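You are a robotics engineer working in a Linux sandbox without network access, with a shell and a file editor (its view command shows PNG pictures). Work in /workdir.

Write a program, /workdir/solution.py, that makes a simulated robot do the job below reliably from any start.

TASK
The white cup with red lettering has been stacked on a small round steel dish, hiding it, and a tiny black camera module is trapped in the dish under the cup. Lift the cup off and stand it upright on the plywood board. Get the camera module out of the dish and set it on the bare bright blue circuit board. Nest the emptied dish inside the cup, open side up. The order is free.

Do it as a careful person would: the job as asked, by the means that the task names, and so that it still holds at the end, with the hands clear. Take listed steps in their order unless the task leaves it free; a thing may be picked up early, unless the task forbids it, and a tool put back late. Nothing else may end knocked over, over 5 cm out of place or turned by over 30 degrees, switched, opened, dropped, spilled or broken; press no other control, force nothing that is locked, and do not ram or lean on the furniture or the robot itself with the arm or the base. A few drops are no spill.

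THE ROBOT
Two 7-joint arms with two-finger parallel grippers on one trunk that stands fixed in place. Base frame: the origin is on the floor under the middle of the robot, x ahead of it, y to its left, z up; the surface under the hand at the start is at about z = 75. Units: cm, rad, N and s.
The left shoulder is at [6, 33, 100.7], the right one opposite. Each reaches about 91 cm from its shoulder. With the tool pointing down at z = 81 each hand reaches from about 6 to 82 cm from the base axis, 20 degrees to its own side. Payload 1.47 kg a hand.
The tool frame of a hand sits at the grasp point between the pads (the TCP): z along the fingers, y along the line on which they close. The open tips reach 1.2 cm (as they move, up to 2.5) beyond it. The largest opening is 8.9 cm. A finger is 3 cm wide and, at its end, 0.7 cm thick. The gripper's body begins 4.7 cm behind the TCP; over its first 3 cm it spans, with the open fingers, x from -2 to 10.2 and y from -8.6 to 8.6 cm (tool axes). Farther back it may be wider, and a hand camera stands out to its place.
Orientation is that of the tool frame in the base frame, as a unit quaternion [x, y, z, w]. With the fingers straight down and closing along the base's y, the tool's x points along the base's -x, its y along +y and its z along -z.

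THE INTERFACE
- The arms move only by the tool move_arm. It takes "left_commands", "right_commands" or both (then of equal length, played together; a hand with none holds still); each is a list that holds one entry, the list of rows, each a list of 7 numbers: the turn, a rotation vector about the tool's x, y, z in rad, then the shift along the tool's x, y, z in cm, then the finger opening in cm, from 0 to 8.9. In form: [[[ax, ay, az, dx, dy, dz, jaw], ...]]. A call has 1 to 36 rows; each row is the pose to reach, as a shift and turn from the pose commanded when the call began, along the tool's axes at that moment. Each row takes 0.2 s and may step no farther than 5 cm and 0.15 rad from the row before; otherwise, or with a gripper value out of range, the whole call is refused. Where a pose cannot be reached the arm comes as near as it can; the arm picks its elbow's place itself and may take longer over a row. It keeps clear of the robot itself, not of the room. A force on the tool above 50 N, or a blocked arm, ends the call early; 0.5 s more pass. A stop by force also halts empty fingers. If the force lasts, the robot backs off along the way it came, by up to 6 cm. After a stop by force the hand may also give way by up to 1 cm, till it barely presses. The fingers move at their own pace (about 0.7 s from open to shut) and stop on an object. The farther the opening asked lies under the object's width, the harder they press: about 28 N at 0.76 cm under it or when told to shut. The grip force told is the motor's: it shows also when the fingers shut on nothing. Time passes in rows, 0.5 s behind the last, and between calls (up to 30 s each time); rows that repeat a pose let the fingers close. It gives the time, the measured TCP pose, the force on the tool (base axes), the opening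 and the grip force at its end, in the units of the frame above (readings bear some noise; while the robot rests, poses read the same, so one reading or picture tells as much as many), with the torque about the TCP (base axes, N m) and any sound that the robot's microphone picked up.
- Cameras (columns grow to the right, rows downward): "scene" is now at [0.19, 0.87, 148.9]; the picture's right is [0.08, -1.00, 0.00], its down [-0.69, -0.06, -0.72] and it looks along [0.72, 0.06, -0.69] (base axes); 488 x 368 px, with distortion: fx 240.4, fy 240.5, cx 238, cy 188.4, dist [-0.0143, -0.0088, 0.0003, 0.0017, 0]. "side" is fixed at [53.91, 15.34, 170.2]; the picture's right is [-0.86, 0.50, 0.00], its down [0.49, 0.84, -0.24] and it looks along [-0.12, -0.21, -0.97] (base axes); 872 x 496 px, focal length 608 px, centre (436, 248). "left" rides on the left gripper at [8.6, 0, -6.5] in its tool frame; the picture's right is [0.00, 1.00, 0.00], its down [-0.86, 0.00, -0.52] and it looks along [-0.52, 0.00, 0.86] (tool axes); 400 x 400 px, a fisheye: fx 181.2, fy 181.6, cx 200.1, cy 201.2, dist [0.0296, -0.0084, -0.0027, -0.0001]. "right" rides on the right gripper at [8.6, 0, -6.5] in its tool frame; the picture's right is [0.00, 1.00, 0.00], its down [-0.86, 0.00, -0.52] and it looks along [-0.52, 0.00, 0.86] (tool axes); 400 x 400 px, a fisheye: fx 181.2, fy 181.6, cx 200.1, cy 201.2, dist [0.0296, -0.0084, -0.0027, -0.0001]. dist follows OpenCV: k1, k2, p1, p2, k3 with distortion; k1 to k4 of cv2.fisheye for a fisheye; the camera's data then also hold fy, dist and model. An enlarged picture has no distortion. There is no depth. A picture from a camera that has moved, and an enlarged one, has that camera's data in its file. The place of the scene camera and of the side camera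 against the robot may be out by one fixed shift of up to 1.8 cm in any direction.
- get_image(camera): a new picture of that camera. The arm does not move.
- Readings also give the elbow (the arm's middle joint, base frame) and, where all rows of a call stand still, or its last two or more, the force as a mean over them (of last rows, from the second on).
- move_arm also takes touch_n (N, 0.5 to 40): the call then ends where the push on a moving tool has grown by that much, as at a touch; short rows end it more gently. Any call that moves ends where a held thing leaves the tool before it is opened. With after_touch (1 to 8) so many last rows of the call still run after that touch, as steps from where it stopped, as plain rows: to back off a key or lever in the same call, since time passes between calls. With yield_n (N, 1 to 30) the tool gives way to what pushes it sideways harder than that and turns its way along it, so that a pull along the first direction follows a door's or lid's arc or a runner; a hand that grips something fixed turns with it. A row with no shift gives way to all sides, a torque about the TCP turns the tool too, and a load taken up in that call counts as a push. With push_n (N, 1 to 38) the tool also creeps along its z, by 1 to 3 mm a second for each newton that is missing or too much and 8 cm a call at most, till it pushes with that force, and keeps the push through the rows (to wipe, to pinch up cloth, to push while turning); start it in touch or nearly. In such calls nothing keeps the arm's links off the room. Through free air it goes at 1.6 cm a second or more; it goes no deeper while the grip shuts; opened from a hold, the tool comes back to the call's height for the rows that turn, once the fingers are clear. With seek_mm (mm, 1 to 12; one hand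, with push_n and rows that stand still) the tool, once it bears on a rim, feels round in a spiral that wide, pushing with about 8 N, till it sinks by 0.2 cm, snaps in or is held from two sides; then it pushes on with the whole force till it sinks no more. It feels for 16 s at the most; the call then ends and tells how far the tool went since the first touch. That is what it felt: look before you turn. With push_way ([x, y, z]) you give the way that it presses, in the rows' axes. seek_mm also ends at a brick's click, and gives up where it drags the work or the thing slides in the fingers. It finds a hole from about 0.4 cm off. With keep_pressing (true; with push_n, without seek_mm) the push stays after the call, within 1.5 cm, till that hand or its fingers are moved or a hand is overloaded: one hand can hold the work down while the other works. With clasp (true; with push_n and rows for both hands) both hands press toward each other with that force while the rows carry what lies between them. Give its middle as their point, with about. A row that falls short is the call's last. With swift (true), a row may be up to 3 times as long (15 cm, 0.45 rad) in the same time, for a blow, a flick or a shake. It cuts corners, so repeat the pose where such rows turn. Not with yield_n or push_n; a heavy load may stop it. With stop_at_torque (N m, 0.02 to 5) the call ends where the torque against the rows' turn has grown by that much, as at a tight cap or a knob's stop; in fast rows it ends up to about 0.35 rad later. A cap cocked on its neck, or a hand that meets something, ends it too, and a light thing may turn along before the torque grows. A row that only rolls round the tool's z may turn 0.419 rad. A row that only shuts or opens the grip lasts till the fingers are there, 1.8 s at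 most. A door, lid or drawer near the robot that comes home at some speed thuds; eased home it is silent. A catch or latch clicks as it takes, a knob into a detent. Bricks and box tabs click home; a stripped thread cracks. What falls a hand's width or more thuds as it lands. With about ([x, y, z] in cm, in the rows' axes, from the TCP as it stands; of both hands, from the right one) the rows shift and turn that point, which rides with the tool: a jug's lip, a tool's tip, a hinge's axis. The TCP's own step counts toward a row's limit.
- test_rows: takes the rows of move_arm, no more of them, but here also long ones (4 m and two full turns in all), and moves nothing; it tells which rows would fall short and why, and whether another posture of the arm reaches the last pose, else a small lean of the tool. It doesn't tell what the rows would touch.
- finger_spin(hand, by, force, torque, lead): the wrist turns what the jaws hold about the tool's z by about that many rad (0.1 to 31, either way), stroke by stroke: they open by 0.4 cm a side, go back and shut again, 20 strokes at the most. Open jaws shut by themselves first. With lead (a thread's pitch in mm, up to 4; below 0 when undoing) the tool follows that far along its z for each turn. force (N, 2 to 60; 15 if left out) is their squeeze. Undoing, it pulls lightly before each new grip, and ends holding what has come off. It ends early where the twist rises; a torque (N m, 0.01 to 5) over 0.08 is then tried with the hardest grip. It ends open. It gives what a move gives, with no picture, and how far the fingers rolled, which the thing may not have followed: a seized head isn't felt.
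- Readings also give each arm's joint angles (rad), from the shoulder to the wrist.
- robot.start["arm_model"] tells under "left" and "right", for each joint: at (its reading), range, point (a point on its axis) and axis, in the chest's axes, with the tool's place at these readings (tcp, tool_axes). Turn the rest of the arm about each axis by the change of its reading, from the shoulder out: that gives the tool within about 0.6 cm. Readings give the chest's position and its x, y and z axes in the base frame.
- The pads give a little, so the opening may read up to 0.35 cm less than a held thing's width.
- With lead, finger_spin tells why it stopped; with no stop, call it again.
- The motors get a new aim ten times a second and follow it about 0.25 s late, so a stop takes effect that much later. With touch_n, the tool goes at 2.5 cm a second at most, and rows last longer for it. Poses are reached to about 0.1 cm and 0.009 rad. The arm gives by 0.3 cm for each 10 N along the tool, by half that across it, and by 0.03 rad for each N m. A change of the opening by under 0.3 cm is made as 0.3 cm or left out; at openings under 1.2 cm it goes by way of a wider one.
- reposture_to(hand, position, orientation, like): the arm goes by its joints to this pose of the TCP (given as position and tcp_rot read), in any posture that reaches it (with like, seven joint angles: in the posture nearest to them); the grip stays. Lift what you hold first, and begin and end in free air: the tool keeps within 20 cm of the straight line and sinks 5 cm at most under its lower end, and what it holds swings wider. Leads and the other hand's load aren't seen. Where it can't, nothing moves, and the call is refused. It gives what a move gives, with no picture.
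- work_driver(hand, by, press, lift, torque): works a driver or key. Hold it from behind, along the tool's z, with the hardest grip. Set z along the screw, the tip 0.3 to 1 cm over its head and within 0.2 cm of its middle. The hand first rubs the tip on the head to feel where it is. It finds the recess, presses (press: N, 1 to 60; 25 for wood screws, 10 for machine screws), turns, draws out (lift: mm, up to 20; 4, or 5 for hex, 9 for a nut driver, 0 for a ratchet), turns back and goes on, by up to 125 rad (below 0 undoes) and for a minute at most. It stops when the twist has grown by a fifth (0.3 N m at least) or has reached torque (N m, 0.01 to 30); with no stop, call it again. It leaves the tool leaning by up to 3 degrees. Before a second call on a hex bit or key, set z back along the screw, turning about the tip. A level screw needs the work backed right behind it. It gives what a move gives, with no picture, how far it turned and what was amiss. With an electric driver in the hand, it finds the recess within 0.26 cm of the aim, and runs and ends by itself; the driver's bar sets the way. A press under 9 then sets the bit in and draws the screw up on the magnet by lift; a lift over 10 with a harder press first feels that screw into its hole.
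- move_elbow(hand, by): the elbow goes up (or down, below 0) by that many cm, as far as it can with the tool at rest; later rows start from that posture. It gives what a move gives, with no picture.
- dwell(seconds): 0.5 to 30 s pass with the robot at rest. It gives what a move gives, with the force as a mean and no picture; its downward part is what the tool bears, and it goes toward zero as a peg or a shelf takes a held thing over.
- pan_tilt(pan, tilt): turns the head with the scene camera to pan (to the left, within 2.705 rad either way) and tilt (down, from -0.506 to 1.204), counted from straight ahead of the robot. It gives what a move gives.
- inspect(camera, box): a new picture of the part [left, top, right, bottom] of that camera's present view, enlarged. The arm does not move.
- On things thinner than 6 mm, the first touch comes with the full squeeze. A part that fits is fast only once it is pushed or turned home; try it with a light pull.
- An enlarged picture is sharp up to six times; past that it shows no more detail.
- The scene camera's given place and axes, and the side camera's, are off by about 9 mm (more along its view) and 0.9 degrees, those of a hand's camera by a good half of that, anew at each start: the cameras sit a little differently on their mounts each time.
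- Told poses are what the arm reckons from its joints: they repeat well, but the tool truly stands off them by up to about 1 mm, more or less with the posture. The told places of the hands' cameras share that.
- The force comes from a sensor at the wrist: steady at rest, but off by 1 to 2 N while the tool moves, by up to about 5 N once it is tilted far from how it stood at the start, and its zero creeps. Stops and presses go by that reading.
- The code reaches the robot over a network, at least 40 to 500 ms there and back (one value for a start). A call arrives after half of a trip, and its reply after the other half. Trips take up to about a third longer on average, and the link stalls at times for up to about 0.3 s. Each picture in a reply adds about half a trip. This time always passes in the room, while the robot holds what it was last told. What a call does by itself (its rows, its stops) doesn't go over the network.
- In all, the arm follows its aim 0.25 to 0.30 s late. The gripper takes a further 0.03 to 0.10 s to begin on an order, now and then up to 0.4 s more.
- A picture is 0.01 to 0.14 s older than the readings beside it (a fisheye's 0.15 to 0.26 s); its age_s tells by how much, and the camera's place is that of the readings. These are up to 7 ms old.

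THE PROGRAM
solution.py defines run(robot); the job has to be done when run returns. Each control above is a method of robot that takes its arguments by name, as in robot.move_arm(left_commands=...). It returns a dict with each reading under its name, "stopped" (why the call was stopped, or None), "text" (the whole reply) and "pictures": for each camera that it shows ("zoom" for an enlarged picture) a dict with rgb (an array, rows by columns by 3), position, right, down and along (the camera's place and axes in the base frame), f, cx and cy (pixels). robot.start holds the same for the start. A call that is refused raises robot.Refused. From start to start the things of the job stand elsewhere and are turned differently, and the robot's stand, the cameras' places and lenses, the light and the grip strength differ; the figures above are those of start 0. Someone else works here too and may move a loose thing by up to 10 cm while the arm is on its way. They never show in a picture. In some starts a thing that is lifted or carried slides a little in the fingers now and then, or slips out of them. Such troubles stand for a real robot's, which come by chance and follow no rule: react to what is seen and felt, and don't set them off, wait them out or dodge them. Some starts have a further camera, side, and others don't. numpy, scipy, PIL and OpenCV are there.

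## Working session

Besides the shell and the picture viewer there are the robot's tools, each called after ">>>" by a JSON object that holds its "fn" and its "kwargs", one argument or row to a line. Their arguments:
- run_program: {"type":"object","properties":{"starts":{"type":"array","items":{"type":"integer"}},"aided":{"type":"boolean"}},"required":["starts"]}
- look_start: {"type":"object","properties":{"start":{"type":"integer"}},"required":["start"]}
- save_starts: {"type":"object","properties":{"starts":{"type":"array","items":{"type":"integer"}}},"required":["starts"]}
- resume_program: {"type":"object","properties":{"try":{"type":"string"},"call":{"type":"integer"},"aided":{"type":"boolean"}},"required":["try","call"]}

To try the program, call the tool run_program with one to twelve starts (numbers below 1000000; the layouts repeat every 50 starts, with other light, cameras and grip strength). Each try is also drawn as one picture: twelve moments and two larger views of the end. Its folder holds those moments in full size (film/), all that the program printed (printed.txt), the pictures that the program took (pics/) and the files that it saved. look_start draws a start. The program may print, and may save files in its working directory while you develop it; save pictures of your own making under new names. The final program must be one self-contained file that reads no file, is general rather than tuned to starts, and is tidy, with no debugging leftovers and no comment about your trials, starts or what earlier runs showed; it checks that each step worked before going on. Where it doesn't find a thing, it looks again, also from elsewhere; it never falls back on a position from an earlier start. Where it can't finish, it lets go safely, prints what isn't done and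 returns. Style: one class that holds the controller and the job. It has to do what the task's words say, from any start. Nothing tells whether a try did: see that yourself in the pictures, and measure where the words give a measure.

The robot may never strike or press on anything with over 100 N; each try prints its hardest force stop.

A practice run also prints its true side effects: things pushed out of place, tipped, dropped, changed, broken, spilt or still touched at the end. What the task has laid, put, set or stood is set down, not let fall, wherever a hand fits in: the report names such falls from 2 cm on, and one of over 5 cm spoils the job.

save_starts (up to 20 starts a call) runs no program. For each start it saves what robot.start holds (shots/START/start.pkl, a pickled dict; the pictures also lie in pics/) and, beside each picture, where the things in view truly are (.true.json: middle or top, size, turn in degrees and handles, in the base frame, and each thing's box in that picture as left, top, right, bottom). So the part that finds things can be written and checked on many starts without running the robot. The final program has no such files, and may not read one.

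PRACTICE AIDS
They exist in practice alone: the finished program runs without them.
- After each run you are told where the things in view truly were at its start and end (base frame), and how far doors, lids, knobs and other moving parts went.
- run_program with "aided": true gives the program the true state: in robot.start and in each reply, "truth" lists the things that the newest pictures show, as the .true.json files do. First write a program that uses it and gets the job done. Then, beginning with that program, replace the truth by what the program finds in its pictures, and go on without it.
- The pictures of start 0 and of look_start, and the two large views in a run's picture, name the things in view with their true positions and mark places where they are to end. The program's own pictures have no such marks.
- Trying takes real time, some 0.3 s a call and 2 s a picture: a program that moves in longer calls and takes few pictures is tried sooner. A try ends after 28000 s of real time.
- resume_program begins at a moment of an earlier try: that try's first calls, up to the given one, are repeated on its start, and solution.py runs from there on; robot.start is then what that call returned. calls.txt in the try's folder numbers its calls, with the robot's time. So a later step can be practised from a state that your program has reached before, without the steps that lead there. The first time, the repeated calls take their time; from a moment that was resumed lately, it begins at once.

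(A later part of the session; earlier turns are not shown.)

```bash
cd /workdir; cat > lst.py <<'E'
import json,glob,pickle,os
for s in sorted(int(x) for x in os.listdir('shots')):
    T={}
    for f in glob.glob(f'shots/{s}/pics/*.true.json'):
        for t in json.load(open(f))['things']: T[t['name']]=t
    d=pickle.load(open(f'shots/{s}/start.pkl','rb'))
    o=f"{s:2d} "
    for n in T:
        t=T[n]
        if 'leg' in n: continue
        o+=f"| {n.split()[0][:5]} {t['centre']} {t['size']} y{t['yaw']:.0f} {t['foot_top_z']} "
    print(o, d['left_position'],d['right_position'],list(d['pictures']))
E
python3 lst.py
```

```text
 0 | white [51.8, -12.0, 81.7] [9.6, 9.4, 10.5] y90 [76.4, 86.9] | plywo [52.0, 15.0, 75.4] [26.6, 10.8, 0.9] y90 [75.0, 75.9] | blue [49.3, -4.0, 75.1] [4.4, 8.4, 0.3] y-101 [75.0, 75.3] | steel [39.7, -39.0, 75.4] [12.0, 0.6, 0.9] y90 [75.0, 75.9]  [36.03, 15.3, 116.8] [34.14, -19.23, 114.21] ['scene', 'right', 'left', 'side']
 1 | white [46.8, -12.0, 81.7] [9.6, 9.4, 10.5] y90 [76.4, 86.9] | plywo [40.2, 13.4, 75.4] [26.6, 10.8, 0.9] y-107 [75.0, 75.9] | blue [56.1, -3.8, 75.1] [4.4, 8.4, 0.3] y115 [75.0, 75.3] | pale [59.0, -28.0, 75.3] [13.2, 6.6, 0.6] y95 [75.0, 75.5] | steel [34.7, -39.0, 75.4] [12.0, 0.6, 0.9] y90 [75.0, 75.9] | black [55.5, 11.5, 75.8] [14.0, 1.2, 1.6] y87 [75.0, 76.6]  [36.52, 14.08, 113.38] [42.14, -19.18, 108.19] ['scene', 'right', 'left', 'side']
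 2 | white [46.8, -12.0, 81.7] [9.6, 9.4, 10.5] y90 [76.4, 86.9] | plywo [38.8, 28.7, 75.4] [26.6, 10.8, 0.9] y81 [75.0, 75.9] | blue [50.8, -22.9, 75.1] [4.4, 8.4, 0.3] y-2 [75.0, 75.3] | steel [34.7, -39.0, 75.4] [12.0, 0.6, 0.9] y90 [75.0, 75.9] | pale [59.0, -28.0, 75.3] [13.2, 6.6, 0.6] y95 [75.0, 75.5] | black [55.5, 11.5, 75.8] [14.0, 1.2, 1.6] y87 [75.0, 76.6]  [36.91, 13.17, 116.18] [35.34, -16.93, 109.97] ['scene', 'right', 'left', 'side']
 3 | white [46.8, -17.0, 81.7] [9.6, 9.4, 10.5] y90 [76.4, 86.9] | plywo [43.7, 3.3, 75.4] [26.6, 10.8, 0.9] y-85 [75.0, 75.9] | blue [58.5, -17.4, 75.1] [4.4, 8.4, 0.3] y171 [75.0, 75.3] | black [55.5, 6.5, 75.8] [14.0, 1.2, 1.6] y87 [75.0, 76.6] | solde [64.0, 2.5, 76.3] [5.2, 8.2, 2.6] y90 [75.0, 77.6] | steel [34.7, -44.0, 75.4] [12.0, 0.6, 0.9] y90 [75.0, 75.9] | red [57.5, 22.5, 75.6] [11.2, 1.6, 1.6] y160 [74.5, 76.7]  [45.75, 7.24, 114.82] [35.75, -29.39, 115.47] ['scene', 'right', 'left', 'side']
 4 | white [51.8, -12.0, 81.7] [9.6, 9.4, 10.5] y90 [76.4, 86.9] | plywo [41.5, 26.4, 75.4] [26.6, 10.8, 0.9] y96 [75.0, 75.9] | blue [67.4, -10.1, 75.1] [4.4, 8.4, 0.3] y171 [75.0, 75.3] | steel [39.7, -39.0, 75.4] [12.0, 0.6, 0.9] y90 [75.0, 75.9] | pale [64.0, -28.0, 75.3] [13.2, 6.6, 0.6] y95 [75.0, 75.5]  [37.77, 10.43, 117.21] [40.87, -21.71, 109.7] ['scene', 'right', 'left', 'side']
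 5 | white [46.8, -7.0, 81.7] [9.6, 9.4, 10.5] y90 [76.4, 86.9] | plywo [40.5, 21.5, 75.4] [26.6, 10.8, 0.9] y90 [75.0, 75.9] | blue [56.0, -1.0, 75.1] [4.4, 8.4, 0.3] y86 [75.0, 75.3] | black [55.5, 16.5, 75.8] [14.0, 1.2, 1.6] y87 [75.0, 76.6]  [36.08, 15.24, 115.91] [36.66, -13.85, 118.41] ['scene', 'right', 'left', 'side']
 6 | white [41.8, -7.0, 81.7] [9.6, 9.4, 10.5] y90 [76.4, 86.9] | plywo [32.9, 16.9, 75.4] [26.6, 10.8, 0.9] y104 [75.0, 75.9] | blue [56.0, 2.0, 75.1] [4.4, 8.4, 0.3] y-80 [75.0, 75.3] | black [50.5, 16.5, 75.8] [14.0, 1.2, 1.6] y87 [75.0, 76.6] | steel [29.7, -34.0, 75.4] [12.0, 0.6, 0.9] y90 [75.0, 75.9] | solde [59.0, 12.5, 76.3] [5.2, 8.2, 2.6] y90 [75.0, 77.6] | pale [54.0, -23.0, 75.3] [13.2, 6.6, 0.6] y95 [75.0, 75.5]  [36.9, 13.01, 113.02] [35.4, -16.74, 112.48] ['scene', 'right', 'left', 'side']
 7 | white [46.8, -12.0, 81.7] [9.6, 9.4, 10.5] y90 [76.4, 86.9] | plywo [41.5, 12.7, 75.4] [26.6, 10.8, 0.9] y76 [75.0, 75.9] | blue [55.4, -13.2, 75.1] [4.4, 8.4, 0.3] y155 [75.0, 75.3] | pale [59.0, -28.0, 75.3] [13.2, 6.6, 0.6] y95 [75.0, 75.5] | black [55.5, 11.5, 75.8] [14.0, 1.2, 1.6] y87 [75.0, 76.6] | steel [34.7, -39.0, 75.4] [12.0, 0.6, 0.9] y90 [75.0, 75.9]  [37.23, 12.21, 113.46] [43.09, -24.27, 113.79] ['scene', 'right', 'left', 'side']
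 8 | white [41.8, -17.0, 81.7] [9.6, 9.4, 10.5] y90 [76.4, 86.9] | plywo [36.1, 30.1, 75.4] [26.6, 10.8, 0.9] y-78 [75.0, 75.9] | blue [56.1, -5.5, 75.1] [4.4, 8.4, 0.3] y-82 [75.0, 75.3] | black [50.5, 6.5, 75.8] [14.0, 1.2, 1.6] y87 [75.0, 76.6] | solde [59.0, 2.5, 76.3] [5.2, 8.2, 2.6] y90 [75.0, 77.6] | red [52.5, 22.5, 75.6] [11.2, 1.6, 1.6] y160 [74.5, 76.7] | pale [54.0, -33.0, 75.3] [13.2, 6.6, 0.6] y95 [75.0, 75.5]  [38.34, 8.03, 111.12] [34.17, -19.07, 112.29] ['scene', 'right', 'left', 'side']
 9 | white [46.8, -12.0, 81.7] [9.6, 9.4, 10.5] y90 [76.4, 86.9] | plywo [37.2, 20.7, 75.4] [26.6, 10.8, 0.9] y-99 [75.0, 75.9] | blue [49.8, 3.7, 75.1] [4.4, 8.4, 0.3] y-5 [75.0, 75.3] | black [55.5, 11.5, 75.8] [14.0, 1.2, 1.6] y87 [75.0, 76.6]  [36.02, 15.27, 114.84] [35.8, -15.83, 113.91] ['scene', 'right', 'left', 'side']
10 | white [51.8, -12.0, 81.7] [9.6, 9.4, 10.5] y90 [76.4, 86.9] | plywo [40.8, 9.1, 75.4] [26.6, 10.8, 0.9] y-171 [75.0, 75.9] | blue [41.2, -5.5, 75.1] [4.4, 8.4, 0.3] y40 [75.0, 75.3] | steel [39.7, -39.0, 75.4] [12.0, 0.6, 0.9] y90 [75.0, 75.9] | pale [64.0, -28.0, 75.3] [13.2, 6.6, 0.6] y95 [75.0, 75.5]  [37.8, 10.26, 118.21] [41.0, -21.49, 108.56] ['scene', 'right', 'left', 'side']
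11 | white [51.8, -17.0, 81.7] [9.6, 9.4, 10.5] y90 [76.4, 86.9] | plywo [38.6, 7.7, 75.4] [26.6, 10.8, 0.9] y-88 [75.0, 75.9] | blue [63.7, -14.8, 75.1] [4.4, 8.4, 0.3] y18 [75.0, 75.3] | steel [39.7, -44.0, 75.4] [12.0, 0.6, 0.9] y90 [75.0, 75.9]  [38.41, 7.5, 116.75] [34.98, -30.3, 115.35] ['scene', 'right', 'left', 'side']
12 | white [46.8, -12.0, 81.7] [9.6, 9.4, 10.5] y90 [76.4, 86.9] | plywo [35.9, 8.5, 75.4] [26.6, 10.8, 0.9] y130 [75.0, 75.9] | blue [58.0, -10.7, 75.1] [4.4, 8.4, 0.3] y127 [75.0, 75.3] | black [55.5, 11.5, 75.8] [14.0, 1.2, 1.6] y87 [75.0, 76.6] | solde [64.0, 7.5, 76.3] [5.2, 8.2, 2.6] y90 [75.0, 77.6] | red [57.5, 27.5, 75.6] [11.2, 1.6, 1.6] y160 [74.5, 76.7]  [38.27, 8.5, 108.65] [34.66, -18.27, 114.9] ['scene', 'right', 'left', 'side']
13 | white [46.8, -12.0, 81.7] [9.6, 9.4, 10.5] y90 [76.4, 86.9] | plywo [36.1, 13.9, 75.4] [26.6, 10.8, 0.9] y75 [75.0, 75.9] | blue [56.2, -2.3, 75.1] [4.4, 8.4, 0.3] y-175 [75.0, 75.3] | black [55.5, 11.5, 75.8] [14.0, 1.2, 1.6] y87 [75.0, 76.6] | red [57.5, 27.5, 75.6] [11.2, 1.6, 1.6] y160 [74.5, 76.7] | solde [64.0, 7.5, 76.3] [5.2, 8.2, 2.6] y90 [75.0, 77.6]  [36.25, 14.87, 108.42] [35.3, -16.93, 114.55] ['scene', 'right', 'left', 'side']
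14 | white [41.8, -7.0, 81.7] [9.6, 9.4, 10.5] y90 [76.4, 86.9] | plywo [38.8, 11.6, 75.4] [26.6, 10.8, 0.9] y100 [75.0, 75.9] | blue [56.5, -4.6, 75.1] [4.4, 8.4, 0.3] y25 [75.0, 75.3] | pale [54.0, -23.0, 75.3] [13.2, 6.6, 0.6] y95 [75.0, 75.5] | steel [29.7, -34.0, 75.4] [12.0, 0.6, 0.9] y90 [75.0, 75.9] | white [51.5, -50.0, 78.0] [13.0, 7.5, 6.0] y86 [75.0, 81.0]  [36.29, 14.77, 118.61] [39.94, -23.22, 109.57] ['scene', 'right', 'left', 'side']
15 | white [46.8, -7.0, 81.7] [9.6, 9.4, 10.5] y90 [76.4, 86.9] | plywo [38.0, 21.6, 75.4] [26.6, 10.8, 0.9] y124 [75.0, 75.9] | blue [64.9, 3.3, 75.1] [4.4, 8.4, 0.3] y118 [75.0, 75.3] | black [55.5, 16.5, 75.8] [14.0, 1.2, 1.6] y87 [75.0, 76.6] | steel [34.7, -34.0, 75.4] [12.0, 0.6, 0.9] y90 [75.0, 75.9] | red [57.5, 32.5, 75.6] [11.2, 1.6, 1.6] y160 [74.5, 76.7] | solde [64.0, 12.5, 76.3] [5.2, 8.2, 2.6] y90 [75.0, 77.6] | pale [59.0, -23.0, 75.3] [13.2, 6.6, 0.6] y95 [75.0, 75.5]  [40.93, 21.6, 111.59] [35.75, -15.94, 112.59] ['scene', 'right', 'left', 'side']
16 | white [41.8, -17.0, 81.7] [9.6, 9.4, 10.5] y90 [76.4, 86.9] | plywo [36.3, 2.3, 75.4] [26.6, 10.8, 0.9] y-78 [75.0, 75.9] | blue [53.5, -14.5, 75.1] [4.4, 8.4, 0.3] y164 [75.0, 75.3]  [31.77, 4.53, 117.35] [29.08, -26.31, 118.38] ['scene', 'right', 'left', 'side']
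17 | white [41.8, -12.0, 81.7] [9.6, 9.4, 10.5] y90 [76.4, 86.9] | plywo [30.5, 15.2, 75.4] [26.6, 10.8, 0.9] y93 [75.0, 75.9] | blue [57.1, -1.9, 75.1] [4.4, 8.4, 0.3] y4 [75.0, 75.3] | black [50.5, 11.5, 75.8] [14.0, 1.2, 1.6] y87 [75.0, 76.6] | solde [59.0, 7.5, 76.3] [5.2, 8.2, 2.6] y90 [75.0, 77.6] | red [52.5, 27.5, 75.6] [11.2, 1.6, 1.6] y160 [74.5, 76.7] | steel [29.7, -39.0, 75.4] [12.0, 0.6, 0.9] y90 [75.0, 75.9] | dark [64.0, 24.5, 75.3] [13.2, 6.6, 0.6] y82 [75.0, 75.5]  [37.05, 12.66, 109.03] [32.24, -22.24, 115.05] ['scene', 'right', 'left', 'side']
18 | white [41.8, -7.0, 81.7] [9.6, 9.4, 10.5] y90 [76.4, 86.9] | plywo [41.3, 14.0, 75.4] [26.6, 10.8, 0.9] y-85 [75.0, 75.9] | blue [55.8, -9.1, 75.1] [4.4, 8.4, 0.3] y-87 [75.0, 75.3] | black [50.5, 16.5, 75.8] [14.0, 1.2, 1.6] y87 [75.0, 76.6] | solde [59.0, 12.5, 76.3] [5.2, 8.2, 2.6] y90 [75.0, 77.6] | red [52.5, 32.5, 75.6] [11.2, 1.6, 1.6] y160 [74.5, 76.7] | steel [29.7, -34.0, 75.4] [12.0, 0.6, 0.9] y90 [75.0, 75.9]  [37.51, 11.03, 109.33] [34.36, -18.59, 115.85] ['scene', 'right', 'left', 'side']
19 | white [46.8, -12.0, 81.7] [9.6, 9.4, 10.5] y90 [76.4, 86.9] | plywo [43.0, 8.3, 75.4] [26.6, 10.8, 0.9] y-66 [75.0, 75.9] | blue [49.4, -24.9, 75.1] [4.4, 8.4, 0.3] y148 [75.0, 75.3] | black [55.5, 11.5, 75.8] [14.0, 1.2, 1.6] y87 [75.0, 76.6] | steel [34.7, -39.0, 75.4] [12.0, 0.6, 0.9] y90 [75.0, 75.9] | solde [64.0, 7.5, 76.3] [5.2, 8.2, 2.6] y90 [75.0, 77.6] | red [57.5, 27.5, 75.6] [11.2, 1.6, 1.6] y160 [74.5, 76.7] | pale [59.0, -28.0, 75.3] [13.2, 6.6, 0.6] y95 [75.0, 75.5]  [38.33, 8.08, 108.2] [36.29, -28.73, 113.39] ['scene', 'right', 'left', 'side']
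20 | white [51.8, -12.0, 81.7] [9.6, 9.4, 10.5] y90 [76.4, 86.9] | plywo [47.9, 9.5, 75.4] [26.6, 10.8, 0.9] y-82 [75.0, 75.9] | blue [81.3, 3.2, 75.3] [4.4, 8.4, 0.3] y-92 [75.0, 75.6] | steel [39.7, -39.0, 75.4] [12.0, 0.6, 0.9] y90 [75.0, 75.9] | pale [64.0, -28.0, 75.3] [13.2, 6.6, 0.6] y95 [75.0, 75.5] | black [60.5, 11.5, 75.8] [14.0, 1.2, 1.6] y87 [75.0, 76.6]  [36.91, 13.02, 111.35] [40.37, -22.64, 108.85] ['scene', 'right', 'left', 'side']
21 | white [46.8, -7.0, 81.7] [9.6, 9.4, 10.5] y90 [76.4, 86.9] | plywo [31.3, 15.1, 75.4] [26.6, 10.8, 0.9] y-100 [75.0, 75.9] | blue [62.9, 1.9, 75.1] [4.4, 8.4, 0.3] y-173 [75.0, 75.3] | black [55.5, 16.5, 75.8] [14.0, 1.2, 1.6] y87 [75.0, 76.6] | steel [34.7, -34.0, 75.4] [12.0, 0.6, 0.9] y90 [75.0, 75.9] | solde [64.0, 12.5, 76.3] [5.2, 8.2, 2.6] y90 [75.0, 77.6] | pale [59.0, -23.0, 75.3] [13.2, 6.6, 0.6] y95 [75.0, 75.5] | red [57.5, 32.5, 75.6] [11.2, 1.6, 1.6] y160 [74.5, 76.7]  [36.68, 13.71, 109.36] [36.61, -13.9, 110.88] ['scene', 'right', 'left', 'side']
22 | white [46.8, -12.0, 81.7] [9.6, 9.4, 10.5] y90 [76.4, 86.9] | plywo [35.1, 29.0, 75.4] [26.6, 10.8, 0.9] y112 [75.0, 75.9] | blue [55.9, -9.8, 75.1] [4.4, 8.4, 0.3] y-160 [75.0, 75.3]  [35.82, 15.77, 115.95] [35.65, -16.25, 113.87] ['scene', 'right', 'left', 'side']
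23 | white [46.8, -17.0, 81.7] [9.6, 9.4, 10.5] y90 [76.4, 86.9] | plywo [47.0, 10.0, 75.4] [26.6, 10.8, 0.9] y90 [75.0, 75.9] | blue [59.1, -14.4, 75.1] [4.4, 8.4, 0.3] y-140 [75.0, 75.3] | pale [59.0, -33.0, 75.3] [13.2, 6.6, 0.6] y95 [75.0, 75.5] | black [55.5, 6.5, 75.8] [14.0, 1.2, 1.6] y87 [75.0, 76.6] | steel [34.7, -44.0, 75.4] [12.0, 0.6, 0.9] y90 [75.0, 75.9]  [38.13, 8.96, 113.94] [42.53, -27.69, 113.2] ['scene', 'right', 'left', 'side']
24 | white [41.8, -12.0, 81.7] [9.6, 9.4, 10.5] y90 [76.4, 86.9] | plywo [30.5, 24.7, 75.4] [26.6, 10.8, 0.9] y97 [75.0, 75.9] | blue [71.8, -1.7, 75.1] [4.4, 8.4, 0.3] y99 [75.0, 75.3] | black [50.5, 11.5, 75.8] [14.0, 1.2, 1.6] y87 [75.0, 76.6] | steel [29.7, -39.0, 75.4] [12.0, 0.6, 0.9] y90 [75.0, 75.9] | pale [54.0, -28.0, 75.3] [13.2, 6.6, 0.6] y95 [75.0, 75.5]  [37.31, 11.9, 116.93] [33.78, -19.86, 113.9] ['scene', 'right', 'left', 'side']
25 | white [41.8, -17.0, 81.7] [9.6, 9.4, 10.5] y90 [76.4, 86.9] | plywo [31.3, 22.8, 75.4] [26.6, 10.8, 0.9] y165 [75.0, 75.9] | blue [50.7, -17.1, 75.1] [4.4, 8.4, 0.3] y34 [75.0, 75.3] | black [50.5, 6.5, 75.8] [14.0, 1.2, 1.6] y87 [75.0, 76.6] | steel [29.7, -44.0, 75.4] [12.0, 0.6, 0.9] y90 [75.0, 75.9] | pale [54.0, -33.0, 75.3] [13.2, 6.6, 0.6] y95 [75.0, 75.5] | solde [59.0, 2.5, 76.3] [5.2, 8.2, 2.6] y90 [75.0, 77.6] | red [52.5, 22.5, 75.6] [11.2, 1.6, 1.6] y160 [74.5, 76.7]  [37.86, 10.06, 115.36] [35.49, -29.72, 114.4] ['scene', 'right', 'left', 'side']
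26 | white [46.8, -12.0, 81.7] [9.6, 9.4, 10.5] y90 [76.4, 86.9] | plywo [35.7, 17.5, 75.4] [26.6, 10.8, 0.9] y-44 [75.0, 75.9] | blue [55.6, -4.1, 75.1] [4.4, 8.4, 0.3] y-85 [75.0, 75.3] | pale [59.0, -28.0, 75.3] [13.2, 6.6, 0.6] y95 [75.0, 75.5] | steel [34.7, -39.0, 75.4] [12.0, 0.6, 0.9] y90 [75.0, 75.9] | black [55.5, 11.5, 75.8] [14.0, 1.2, 1.6] y87 [75.0, 76.6] | red [57.5, 27.5, 75.6] [11.2, 1.6, 1.6] y160 [74.5, 76.7] | solde [64.0, 7.5, 76.3] [5.2, 8.2, 2.6] y90 [75.0, 77.6]  [36.05, 15.24, 109.38] [43.52, -25.63, 110.26] ['scene', 'right', 'left', 'side']
27 | white [46.8, -7.0, 81.7] [9.6, 9.4, 10.5] y90 [76.4, 86.9] | plywo [36.3, 33.8, 75.4] [26.6, 10.8, 0.9] y81 [75.0, 75.9] | blue [47.6, 11.5, 75.1] [4.4, 8.4, 0.3] y-155 [75.0, 75.3] | black [55.5, 16.5, 75.8] [14.0, 1.2, 1.6] y87 [75.0, 76.6] | steel [34.7, -34.0, 75.4] [12.0, 0.6, 0.9] y90 [75.0, 75.9] | red [57.5, 32.5, 75.6] [11.2, 1.6, 1.6] y160 [74.5, 76.7] | solde [64.0, 12.5, 76.3] [5.2, 8.2, 2.6] y90 [75.0, 77.6] | pale [59.0, -23.0, 75.3] [13.2, 6.6, 0.6] y95 [75.0, 75.5]  [40.81, 21.82, 109.87] [36.57, -14.05, 108.89] ['scene', 'right', 'left', 'side']
28 | white [41.8, -17.0, 81.7] [9.6, 9.4, 10.5] y90 [76.4, 86.9] | plywo [34.8, 2.4, 75.4] [26.6, 10.8, 0.9] y-138 [75.0, 75.9] | blue [60.4, -4.9, 75.1] [4.4, 8.4, 0.3] y-123 [75.0, 75.3] | pale [54.0, -33.0, 75.3] [13.2, 6.6, 0.6] y95 [75.0, 75.5] | steel [29.7, -44.0, 75.4] [12.0, 0.6, 0.9] y90 [75.0, 75.9] | black [50.5, 6.5, 75.8] [14.0, 1.2, 1.6] y87 [75.0, 76.6] | solde [59.0, 2.5, 76.3] [5.2, 8.2, 2.6] y90 [75.0, 77.6]  [38.33, 7.92, 116.59] [39.39, -24.29, 110.22] ['scene', 'right', 'left', 'side']
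29 | white [51.8, -12.0, 81.7] [9.6, 9.4, 10.5] y90 [76.4, 86.9] | plywo [44.6, 23.4, 75.4] [26.6, 10.8, 0.9] y89 [75.0, 75.9] | blue [67.9, -9.2, 75.1] [4.4, 8.4, 0.3] y18 [75.0, 75.3] | black [60.5, 11.5, 75.8] [14.0, 1.2, 1.6] y87 [75.0, 76.6]  [36.25, 14.77, 109.41] [34.9, -17.8, 115.56] ['scene', 'right', 'left', 'side']
30 | white [51.8, -17.0, 81.7] [9.6, 9.4, 10.5] y90 [76.4, 86.9] | plywo [43.6, 29.5, 75.4] [26.6, 10.8, 0.9] y122 [75.0, 75.9] | blue [83.9, -5.0, 75.1] [4.4, 8.4, 0.3] y-177 [75.0, 75.3]  [38.04, 9.24, 117.01] [33.63, -20.01, 116.29] ['scene', 'right', 'left', 'side']
31 | white [46.8, -7.0, 81.7] [9.6, 9.4, 10.5] y90 [76.4, 86.9] | plywo [35.8, 27.6, 75.4] [26.6, 10.8, 0.9] y-76 [75.0, 75.9] | blue [47.6, 7.1, 75.1] [4.4, 8.4, 0.3] y-31 [75.0, 75.3] | black [55.5, 16.5, 75.8] [14.0, 1.2, 1.6] y87 [75.0, 76.6] | steel [34.7, -34.0, 75.4] [12.0, 0.6, 0.9] y90 [75.0, 75.9] | pale [59.0, -23.0, 75.3] [13.2, 6.6, 0.6] y95 [75.0, 75.5]  [34.25, 18.98, 114.35] [37.73, -10.51, 112.36] ['scene', 'right', 'left', 'side']
32 | white [41.8, -12.0, 81.7] [9.6, 9.4, 10.5] y90 [76.4, 86.9] | plywo [30.8, 4.6, 75.4] [26.6, 10.8, 0.9] y180 [75.0, 75.9] | blue [57.5, -12.0, 75.1] [4.4, 8.4, 0.3] y-179 [75.0, 75.3] | steel [29.7, -39.0, 75.4] [12.0, 0.6, 0.9] y90 [75.0, 75.9] | pale [54.0, -28.0, 75.3] [13.2, 6.6, 0.6] y95 [75.0, 75.5] | black [50.5, 11.5, 75.8] [14.0, 1.2, 1.6] y87 [75.0, 76.6] | solde [59.0, 7.5, 76.3] [5.2, 8.2, 2.6] y90 [75.0, 77.6] | white [51.5, -55.0, 78.0] [13.0, 7.5, 6.0] y86 [75.0, 81.0]  [38.3, 8.14, 113.82] [37.74, -31.38, 110.57] ['scene', 'right', 'left', 'side']
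33 | white [41.8, -17.0, 81.7] [9.6, 9.4, 10.5] y90 [76.4, 86.9] | plywo [27.4, -3.2, 75.4] [26.6, 10.8, 0.9] y-76 [75.0, 75.9] | blue [41.6, -6.9, 75.1] [4.4, 8.4, 0.3] y-145 [75.0, 75.3] | black [50.5, 6.5, 75.8] [14.0, 1.2, 1.6] y87 [75.0, 76.6] | solde [59.0, 2.5, 76.3] [5.2, 8.2, 2.6] y90 [75.0, 77.6] | red [52.5, 22.5, 75.6] [11.2, 1.6, 1.6] y160 [74.5, 76.7] | steel [29.7, -44.0, 75.4] [12.0, 0.6, 0.9] y90 [75.0, 75.9]  [38.43, 7.4, 114.1] [32.09, -22.44, 114.21] ['scene', 'right', 'left', 'side']
34 | white [46.8, -12.0, 81.7] [9.6, 9.4, 10.5] y90 [76.4, 86.9] | plywo [36.0, 4.4, 75.4] [26.6, 10.8, 0.9] y-92 [75.0, 75.9] | blue [79.2, 2.7, 75.2] [4.4, 8.4, 0.3] y-99 [75.0, 75.3] | black [55.5, 11.5, 75.8] [14.0, 1.2, 1.6] y87 [75.0, 76.6] | solde [64.0, 7.5, 76.3] [5.2, 8.2, 2.6] y90 [75.0, 77.6] | red [57.5, 27.5, 75.6] [11.2, 1.6, 1.6] y160 [74.5, 76.7] | steel [34.7, -39.0, 75.4] [12.0, 0.6, 0.9] y90 [75.0, 75.9]  [37.58, 11.18, 109.19] [35.73, -16.07, 112.28] ['scene', 'right', 'left', 'side']
35 | white [46.8, -7.0, 81.7] [9.6, 9.4, 10.5] y90 [76.4, 86.9] | plywo [37.2, 15.5, 75.4] [26.6, 10.8, 0.9] y-67 [75.0, 75.9] | blue [62.1, -3.3, 75.1] [4.4, 8.4, 0.3] y-116 [75.0, 75.3] | steel [34.7, -34.0, 75.4] [12.0, 0.6, 0.9] y90 [75.0, 75.9] | black [55.5, 16.5, 75.8] [14.0, 1.2, 1.6] y87 [75.0, 76.6] | pale [59.0, -23.0, 75.3] [13.2, 6.6, 0.6] y95 [75.0, 75.5] | solde [64.0, 12.5, 76.3] [5.2, 8.2, 2.6] y90 [75.0, 77.6]  [37.5, 11.35, 110.28] [40.06, -23.1, 110.67] ['scene', 'right', 'left', 'side']
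36 | white [41.8, -7.0, 81.7] [9.6, 9.4, 10.5] y90 [76.4, 86.9] | plywo [42.0, 20.0, 75.4] [26.6, 10.8, 0.9] y90 [75.0, 75.9] | blue [40.3, -18.6, 75.1] [4.4, 8.4, 0.3] y-53 [75.0, 75.3] | pale [54.0, -23.0, 75.3] [13.2, 6.6, 0.6] y95 [75.0, 75.5] | steel [29.7, -34.0, 75.4] [12.0, 0.6, 0.9] y90 [75.0, 75.9] | white [51.5, -50.0, 78.0] [13.0, 7.5, 6.0] y86 [75.0, 81.0] | black [50.5, 16.5, 75.8] [14.0, 1.2, 1.6] y87 [75.0, 76.6]  [36.31, 14.75, 117.38] [39.9, -23.49, 109.81] ['scene', 'right', 'left', 'side']
37 | white [41.8, -17.0, 81.7] [9.6, 9.4, 10.5] y90 [76.4, 86.9] | plywo [27.7, 25.2, 75.4] [26.6, 10.8, 0.9] y78 [75.0, 75.9] | blue [58.9, -4.4, 75.1] [4.4, 8.4, 0.3] y93 [75.0, 75.3] | black [50.5, 6.5, 75.8] [14.0, 1.2, 1.6] y87 [75.0, 76.6] | solde [59.0, 2.5, 76.3] [5.2, 8.2, 2.6] y90 [75.0, 77.6] | red [52.5, 22.5, 75.6] [11.2, 1.6, 1.6] y160 [74.5, 76.7]  [38.56, 6.65, 114.88] [34.13, -19.21, 115.82] ['scene', 'right', 'left', 'side']
38 | white [46.8, -7.0, 81.7] [9.6, 9.4, 10.5] y90 [76.4, 86.9] | plywo [37.0, 27.8, 75.4] [26.6, 10.8, 0.9] y-73 [75.0, 75.9] | blue [64.9, 3.8, 75.1] [4.4, 8.4, 0.3] y-5 [75.0, 75.3] | black [55.5, 16.5, 75.8] [14.0, 1.2, 1.6] y87 [75.0, 76.6]  [33.7, 19.98, 114.21] [37.2, -12.23, 114.43] ['scene', 'right', 'left', 'side']
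39 | white [41.8, -17.0, 81.7] [9.6, 9.4, 10.5] y90 [76.4, 86.9] | plywo [31.6, 26.2, 75.4] [26.6, 10.8, 0.9] y141 [75.0, 75.9] | blue [73.1, -5.3, 75.1] [4.4, 8.4, 0.3] y165 [75.0, 75.3] | black [50.5, 6.5, 75.8] [14.0, 1.2, 1.6] y87 [75.0, 76.6] | solde [59.0, 2.5, 76.3] [5.2, 8.2, 2.6] y90 [75.0, 77.6] | red [52.5, 22.5, 75.6] [11.2, 1.6, 1.6] y160 [74.5, 76.7] | dark [64.0, 19.5, 75.3] [13.2, 6.6, 0.6] y82 [75.0, 75.5] | pale [54.0, -33.0, 75.3] [13.2, 6.6, 0.6] y95 [75.0, 75.5]  [37.92, 9.82, 108.13] [34.25, -18.99, 112.49] ['scene', 'right', 'left', 'side']
40 | white [46.8, -7.0, 81.7] [9.6, 9.4, 10.5] y90 [76.4, 86.9] | plywo [36.2, 37.1, 75.4] [26.6, 10.8, 0.9] y-1 [75.0, 75.9] | blue [58.7, -7.2, 75.1] [4.4, 8.4, 0.3] y-172 [75.0, 75.3]  [36.9, 13.06, 118.87] [36.94, -13.05, 115.05] ['scene', 'right', 'left', 'side']
41 | white [46.8, -17.0, 81.7] [9.6, 9.4, 10.5] y90 [76.4, 86.9] | plywo [32.5, 2.0, 75.4] [26.6, 10.8, 0.9] y-101 [75.0, 75.9] | blue [73.6, -22.7, 75.1] [4.4, 8.4, 0.3] y86 [75.0, 75.3] | black [55.5, 6.5, 75.8] [14.0, 1.2, 1.6] y87 [75.0, 76.6] | solde [64.0, 2.5, 76.3] [5.2, 8.2, 2.6] y90 [75.0, 77.6] | red [57.5, 22.5, 75.6] [11.2, 1.6, 1.6] y160 [74.5, 76.7]  [46.21, 2.24, 111.62] [31.94, -22.6, 118.19] ['scene', 'right', 'left', 'side']
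42 | white [46.8, -12.0, 81.7] [9.6, 9.4, 10.5] y90 [76.4, 86.9] | plywo [42.8, 18.2, 75.4] [26.6, 10.8, 0.9] y-88 [75.0, 75.9] | blue [54.4, -13.3, 75.1] [4.4, 8.4, 0.3] y172 [75.0, 75.3] | black [55.5, 11.5, 75.8] [14.0, 1.2, 1.6] y87 [75.0, 76.6] | solde [64.0, 7.5, 76.3] [5.2, 8.2, 2.6] y90 [75.0, 77.6] | red [57.5, 27.5, 75.6] [11.2, 1.6, 1.6] y160 [74.5, 76.7]  [38.59, 6.79, 108.78] [35.16, -17.28, 116.81] ['scene', 'right', 'left', 'side']
43 | white [51.8, -17.0, 81.7] [9.6, 9.4, 10.5] y90 [76.4, 86.9] | plywo [38.1, 10.1, 75.4] [26.6, 10.8, 0.9] y-93 [75.0, 75.9] | blue [49.8, -4.1, 75.1] [4.4, 8.4, 0.3] y-172 [75.0, 75.3] | steel [39.7, -44.0, 75.4] [12.0, 0.6, 0.9] y90 [75.0, 75.9] | pale [64.0, -33.0, 75.3] [13.2, 6.6, 0.6] y95 [75.0, 75.5] | black [60.5, 6.5, 75.8] [14.0, 1.2, 1.6] y87 [75.0, 76.6]  [38.48, 7.04, 112.54] [42.88, -27.23, 111.51] ['scene', 'right', 'left', 'side']
44 | white [51.8, -12.0, 81.7] [9.6, 9.4, 10.5] y90 [76.4, 86.9] | plywo [41.6, 18.0, 75.4] [26.6, 10.8, 0.9] y-81 [75.0, 75.9] | blue [69.8, -1.4, 75.1] [4.4, 8.4, 0.3] y-77 [75.0, 75.3] | black [60.5, 11.5, 75.8] [14.0, 1.2, 1.6] y87 [75.0, 76.6]  [36.35, 14.76, 111.64] [35.12, -17.31, 114.93] ['scene', 'right', 'left', 'side']
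45 | white [51.8, -17.0, 81.7] [9.6, 9.4, 10.5] y90 [76.4, 86.9] | plywo [44.6, 12.2, 75.4] [26.6, 10.8, 0.9] y-107 [75.0, 75.9] | blue [68.1, -15.2, 75.1] [4.4, 8.4, 0.3] y116 [75.0, 75.3] | black [60.5, 6.5, 75.8] [14.0, 1.2, 1.6] y87 [75.0, 76.6] | solde [69.0, 2.5, 76.3] [5.2, 8.2, 2.6] y90 [75.0, 77.6] | red [62.5, 22.5, 75.6] [11.2, 1.6, 1.6] y160 [74.5, 76.7]  [38.76, 5.37, 105.98] [32.57, -21.76, 114.82] ['scene', 'right', 'left', 'side']
46 | white [51.8, -7.0, 81.7] [9.6, 9.4, 10.5] y90 [76.4, 86.9] | plywo [45.7, 13.7, 75.4] [26.6, 10.8, 0.9] y83 [75.0, 75.9] | blue [60.4, 1.0, 75.1] [4.4, 8.4, 0.3] y173 [75.0, 75.3] | black [60.5, 16.5, 75.8] [14.0, 1.2, 1.6] y87 [75.0, 76.6] | steel [39.7, -34.0, 75.4] [12.0, 0.6, 0.9] y90 [75.0, 75.9]  [37.57, 11.06, 110.55] [37.03, -12.92, 113.96] ['scene', 'right', 'left', 'side']
47 | white [41.8, -7.0, 81.7] [9.6, 9.4, 10.5] y90 [76.4, 86.9] | plywo [32.8, 36.4, 75.4] [26.6, 10.8, 0.9] y-107 [75.0, 75.9] | blue [31.3, 0.0, 75.1] [4.4, 8.4, 0.3] y-93 [75.0, 75.3] | pale [54.0, -23.0, 75.3] [13.2, 6.6, 0.6] y95 [75.0, 75.5] | steel [29.7, -34.0, 75.4] [12.0, 0.6, 0.9] y90 [75.0, 75.9]  [36.21, 14.78, 118.43] [37.73, -10.47, 109.79] ['scene', 'right', 'left', 'side']
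48 | white [41.8, -17.0, 81.7] [9.6, 9.4, 10.5] y90 [76.4, 86.9] | plywo [32.9, 8.3, 75.4] [26.6, 10.8, 0.9] y102 [75.0, 75.9] | blue [60.8, -6.3, 75.3] [4.4, 8.4, 0.3] y-85 [75.0, 75.5] | solde [59.0, 2.5, 76.3] [5.2, 8.2, 2.6] y90 [75.0, 77.6] | black [50.5, 6.5, 75.8] [14.0, 1.2, 1.6] y87 [75.0, 76.6] | red [52.5, 22.5, 75.6] [11.2, 1.6, 1.6] y160 [74.5, 76.7] | dark [64.0, 19.5, 75.3] [13.2, 6.6, 0.6] y82 [75.0, 75.5] | small [72.2, 11.1, 75.7] [1.6, 2.2, 0.1] y100 [75.6, 75.7] | phone [72.6, 5.6, 75.4] [7.2, 5.2, 0.4] y87 [75.2, 75.6] | opene [72.8, 8.4, 75.3] [14.2, 7.2, 0.7] y86 [75.0, 75.7]  [52.85, 7.44, 112.47] [29.5, -25.79, 118.65] ['scene', 'right', 'left', 'side']
49 | white [41.8, -12.0, 81.7] [9.6, 9.4, 10.5] y90 [76.4, 86.9] | plywo [38.2, 18.3, 75.4] [26.6, 10.8, 0.9] y98 [75.0, 75.9] | blue [33.2, -5.8, 75.1] [4.4, 8.4, 0.3] y179 [75.0, 75.3] | pale [54.0, -28.0, 75.3] [13.2, 6.6, 0.6] y95 [75.0, 75.5] | black [50.5, 11.5, 75.8] [14.0, 1.2, 1.6] y87 [75.0, 76.6] | steel [29.7, -39.0, 75.4] [12.0, 0.6, 0.9] y90 [75.0, 75.9] | solde [59.0, 7.5, 76.3] [5.2, 8.2, 2.6] y90 [75.0, 77.6] | red [52.5, 27.5, 75.6] [11.2, 1.6, 1.6] y160 [74.5, 76.7]  [37.28, 12.12, 114.09] [43.06, -23.53, 111.6] ['scene', 'right', 'left', 'side']
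50 | white [51.8, -12.0, 81.7] [9.6, 9.4, 10.5] y90 [76.4, 86.9] | plywo [52.0, 15.0, 75.4] [26.6, 10.8, 0.9] y90 [75.0, 75.9] | blue [49.3, -4.0, 75.1] [4.4, 8.4, 0.3] y-101 [75.0, 75.3] | black [60.5, 11.5, 75.8] [14.0, 1.2, 1.6] y87 [75.0, 76.6] | solde [69.0, 7.5, 76.3] [5.2, 8.2, 2.6] y90 [75.0, 77.6]  [37.86, 10.15, 108.42] [35.5, -16.55, 116.19] ['scene', 'right', 'left', 'side']
51 | white [46.8, -12.0, 81.7] [9.6, 9.4, 10.5] y90 [76.4, 86.9] | plywo [40.2, 13.4, 75.4] [26.6, 10.8, 0.9] y-107 [75.0, 75.9] | blue [56.1, -3.8, 75.1] [4.4, 8.4, 0.3] y115 [75.0, 75.3] | steel [34.7, -39.0, 75.4] [12.0, 0.6, 0.9] y90 [75.0, 75.9] | pale [59.0, -28.0, 75.3] [13.2, 6.6, 0.6] y95 [75.0, 75.5]  [37.43, 11.38, 118.9] [39.02, -24.83, 111.27] ['scene', 'right', 'left', 'side']
52 | white [46.8, -12.0, 81.7] [9.6, 9.4, 10.5] y90 [76.4, 86.9] | plywo [38.8, 28.7, 75.4] [26.6, 10.8, 0.9] y81 [75.0, 75.9] | blue [50.8, -22.9, 75.1] [4.4, 8.4, 0.3] y-2 [75.0, 75.3] | steel [34.7, -39.0, 75.4] [12.0, 0.6, 0.9] y90 [75.0, 75.9]  [37.47, 11.33, 118.94] [35.16, -17.26, 113.56] ['scene', 'right', 'left', 'side']
53 | white [46.8, -17.0, 81.7] [9.6, 9.4, 10.5] y90 [76.4, 86.9] | plywo [43.7, 3.3, 75.4] [26.6, 10.8, 0.9] y-85 [75.0, 75.9] | blue [58.5, -17.4, 75.1] [4.4, 8.4, 0.3] y171 [75.0, 75.3] | steel [34.7, -44.0, 75.4] [12.0, 0.6, 0.9] y90 [75.0, 75.9] | black [55.5, 6.5, 75.8] [14.0, 1.2, 1.6] y87 [75.0, 76.6] | solde [64.0, 2.5, 76.3] [5.2, 8.2, 2.6] y90 [75.0, 77.6] | pale [59.0, -33.0, 75.3] [13.2, 6.6, 0.6] y95 [75.0, 75.5] | red [57.5, 22.5, 75.6] [11.2, 1.6, 1.6] y160 [74.5, 76.7] | white [56.5, -60.0, 78.0] [13.0, 7.5, 6.0] y86 [75.0, 81.0]  [39.06, 2.7, 105.97] [36.47, -34.4, 108.62] ['scene', 'right', 'left', 'side']
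54 | white [51.8, -12.0, 81.7] [9.6, 9.4, 10.5] y90 [76.4, 86.9] | plywo [41.5, 26.4, 75.4] [26.6, 10.8, 0.9] y96 [75.0, 75.9] | blue [67.4, -10.1, 75.1] [4.4, 8.4, 0.3] y171 [75.0, 75.3] | black [60.5, 11.5, 75.8] [14.0, 1.2, 1.6] y87 [75.0, 76.6]  [37.83, 10.19, 113.59] [35.27, -17.07, 114.41] ['scene', 'right', 'left', 'side']
55 | white [46.8, -7.0, 81.7] [9.6, 9.4, 10.5] y90 [76.4, 86.9] | plywo [40.5, 21.5, 75.4] [26.6, 10.8, 0.9] y90 [75.0, 75.9] | blue [56.0, -1.0, 75.1] [4.4, 8.4, 0.3] y86 [75.0, 75.3] | black [55.5, 16.5, 75.8] [14.0, 1.2, 1.6] y87 [75.0, 76.6] | solde [64.0, 12.5, 76.3] [5.2, 8.2, 2.6] y90 [75.0, 77.6] | red [57.5, 32.5, 75.6] [11.2, 1.6, 1.6] y160 [74.5, 76.7] | steel [34.7, -34.0, 75.4] [12.0, 0.6, 0.9] y90 [75.0, 75.9] | pale [59.0, -23.0, 75.3] [13.2, 6.6, 0.6] y95 [75.0, 75.5] | dark [69.0, 29.5, 75.3] [13.2, 6.6, 0.6] y82 [75.0, 75.5]  [41.85, 19.8, 108.49] [37.36, -11.8, 110.5] ['scene', 'right', 'left', 'side']
56 | white [41.8, -7.0, 81.7] [9.6, 9.4, 10.5] y90 [76.4, 86.9] | plywo [32.9, 16.9, 75.4] [26.6, 10.8, 0.9] y104 [75.0, 75.9] | blue [56.0, 2.0, 75.1] [4.4, 8.4, 0.3] y-80 [75.0, 75.3] | black [50.5, 16.5, 75.8] [14.0, 1.2, 1.6] y87 [75.0, 76.6] | solde [59.0, 12.5, 76.3] [5.2, 8.2, 2.6] y90 [75.0, 77.6] | steel [29.7, -34.0, 75.4] [12.0, 0.6, 0.9] y90 [75.0, 75.9] | red [52.5, 32.5, 75.6] [11.2, 1.6, 1.6] y160 [74.5, 76.7] | pale [54.0, -23.0, 75.3] [13.2, 6.6, 0.6] y95 [75.0, 75.5]  [37.17, 12.32, 109.72] [34.48, -18.54, 113.47] ['scene', 'right', 'left', 'side']
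57 | white [46.8, -12.0, 81.7] [9.6, 9.4, 10.5] y90 [76.4, 86.9] | plywo [41.5, 12.7, 75.4] [26.6, 10.8, 0.9] y76 [75.0, 75.9] | blue [55.4, -13.2, 75.1] [4.4, 8.4, 0.3] y155 [75.0, 75.3] | steel [34.7, -39.0, 75.4] [12.0, 0.6, 0.9] y90 [75.0, 75.9] | black [55.5, 11.5, 75.8] [14.0, 1.2, 1.6] y87 [75.0, 76.6] | pale [59.0, -28.0, 75.3] [13.2, 6.6, 0.6] y95 [75.0, 75.5] | solde [64.0, 7.5, 76.3] [5.2, 8.2, 2.6] y90 [75.0, 77.6]  [37.78, 10.0, 113.33] [37.37, -27.29, 113.12] ['scene', 'right', 'left', 'side']
58 | white [41.8, -17.0, 81.7] [9.6, 9.4, 10.5] y90 [76.4, 86.9] | plywo [36.1, 30.1, 75.4] [26.6, 10.8, 0.9] y-78 [75.0, 75.9] | blue [56.1, -5.5, 75.1] [4.4, 8.4, 0.3] y-82 [75.0, 75.3] | black [50.5, 6.5, 75.8] [14.0, 1.2, 1.6] y87 [75.0, 76.6] | red [52.5, 22.5, 75.6] [11.2, 1.6, 1.6] y160 [74.5, 76.7] | solde [59.0, 2.5, 76.3] [5.2, 8.2, 2.6] y90 [75.0, 77.6] | pale [54.0, -33.0, 75.3] [13.2, 6.6, 0.6] y95 [75.0, 75.5] | dark [64.0, 19.5, 75.3] [13.2, 6.6, 0.6] y82 [75.0, 75.5]  [37.37, 11.48, 110.59] [34.81, -18.04, 111.32] ['scene', 'right', 'left', 'side']
59 | white [46.8, -12.0, 81.7] [9.6, 9.4, 10.5] y90 [76.4, 86.9] | plywo [37.2, 20.7, 75.4] [26.6, 10.8, 0.9] y-99 [75.0, 75.9] | blue [49.8, 3.7, 75.1] [4.4, 8.4, 0.3] y-5 [75.0, 75.3] | black [55.5, 11.5, 75.8] [14.0, 1.2, 1.6] y87 [75.0, 76.6]  [36.9, 13.16, 113.37] [34.8, -17.87, 116.11] ['scene', 'right', 'left', 'side']
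```

```bash
cd /workdir; mkdir -p view; cat > mont.py <<'E'
import pickle,cv2,numpy as np,sys
def L(s): return pickle.load(open(f'shots/{s}/start.pkl','rb'))
cam=sys.argv[1]; ids=[int(x) for x in sys.argv[3:]]; n=int(sys.argv[2])
ims=[]
for s in ids:
    im=L(s)['pictures'][cam]['rgb'][:,:,::-1].copy()
    cv2.putText(im,str(s),(5,25),0,0.9,(0,255,255),2); ims.append(im)
H=max(i.shape[0] for i in ims);W=max(i.shape[1] for i in ims)
ims=[cv2.copyMakeBorder(i,0,H-i.shape[0],0,W-i.shape[1],0) for i in ims]
while len(ims)%n: ims.append(ims[0]*0)
cv2.imwrite('view/m.png',np.vstack([np.hstack(ims[i:i+n]) for i in range(0,len(ims),n)]))
E
python3 mont.py side 2 0 1 2 3 20 30; cp view/m.png view/m_side.png; python3 mont.py scene 4 0 1 2 3 4 5 6 7 8 9 20 30;  cp view/m.png view/m_scene.png; ls shots/1/pics
```

```text
000_left.json
000_left.png
000_left.true.json
000_right.json
000_right.png
000_right.true.json
000_scene.json
000_scene.png
000_scene.true.json
000_side.json
000_side.png
000_side.true.json
```

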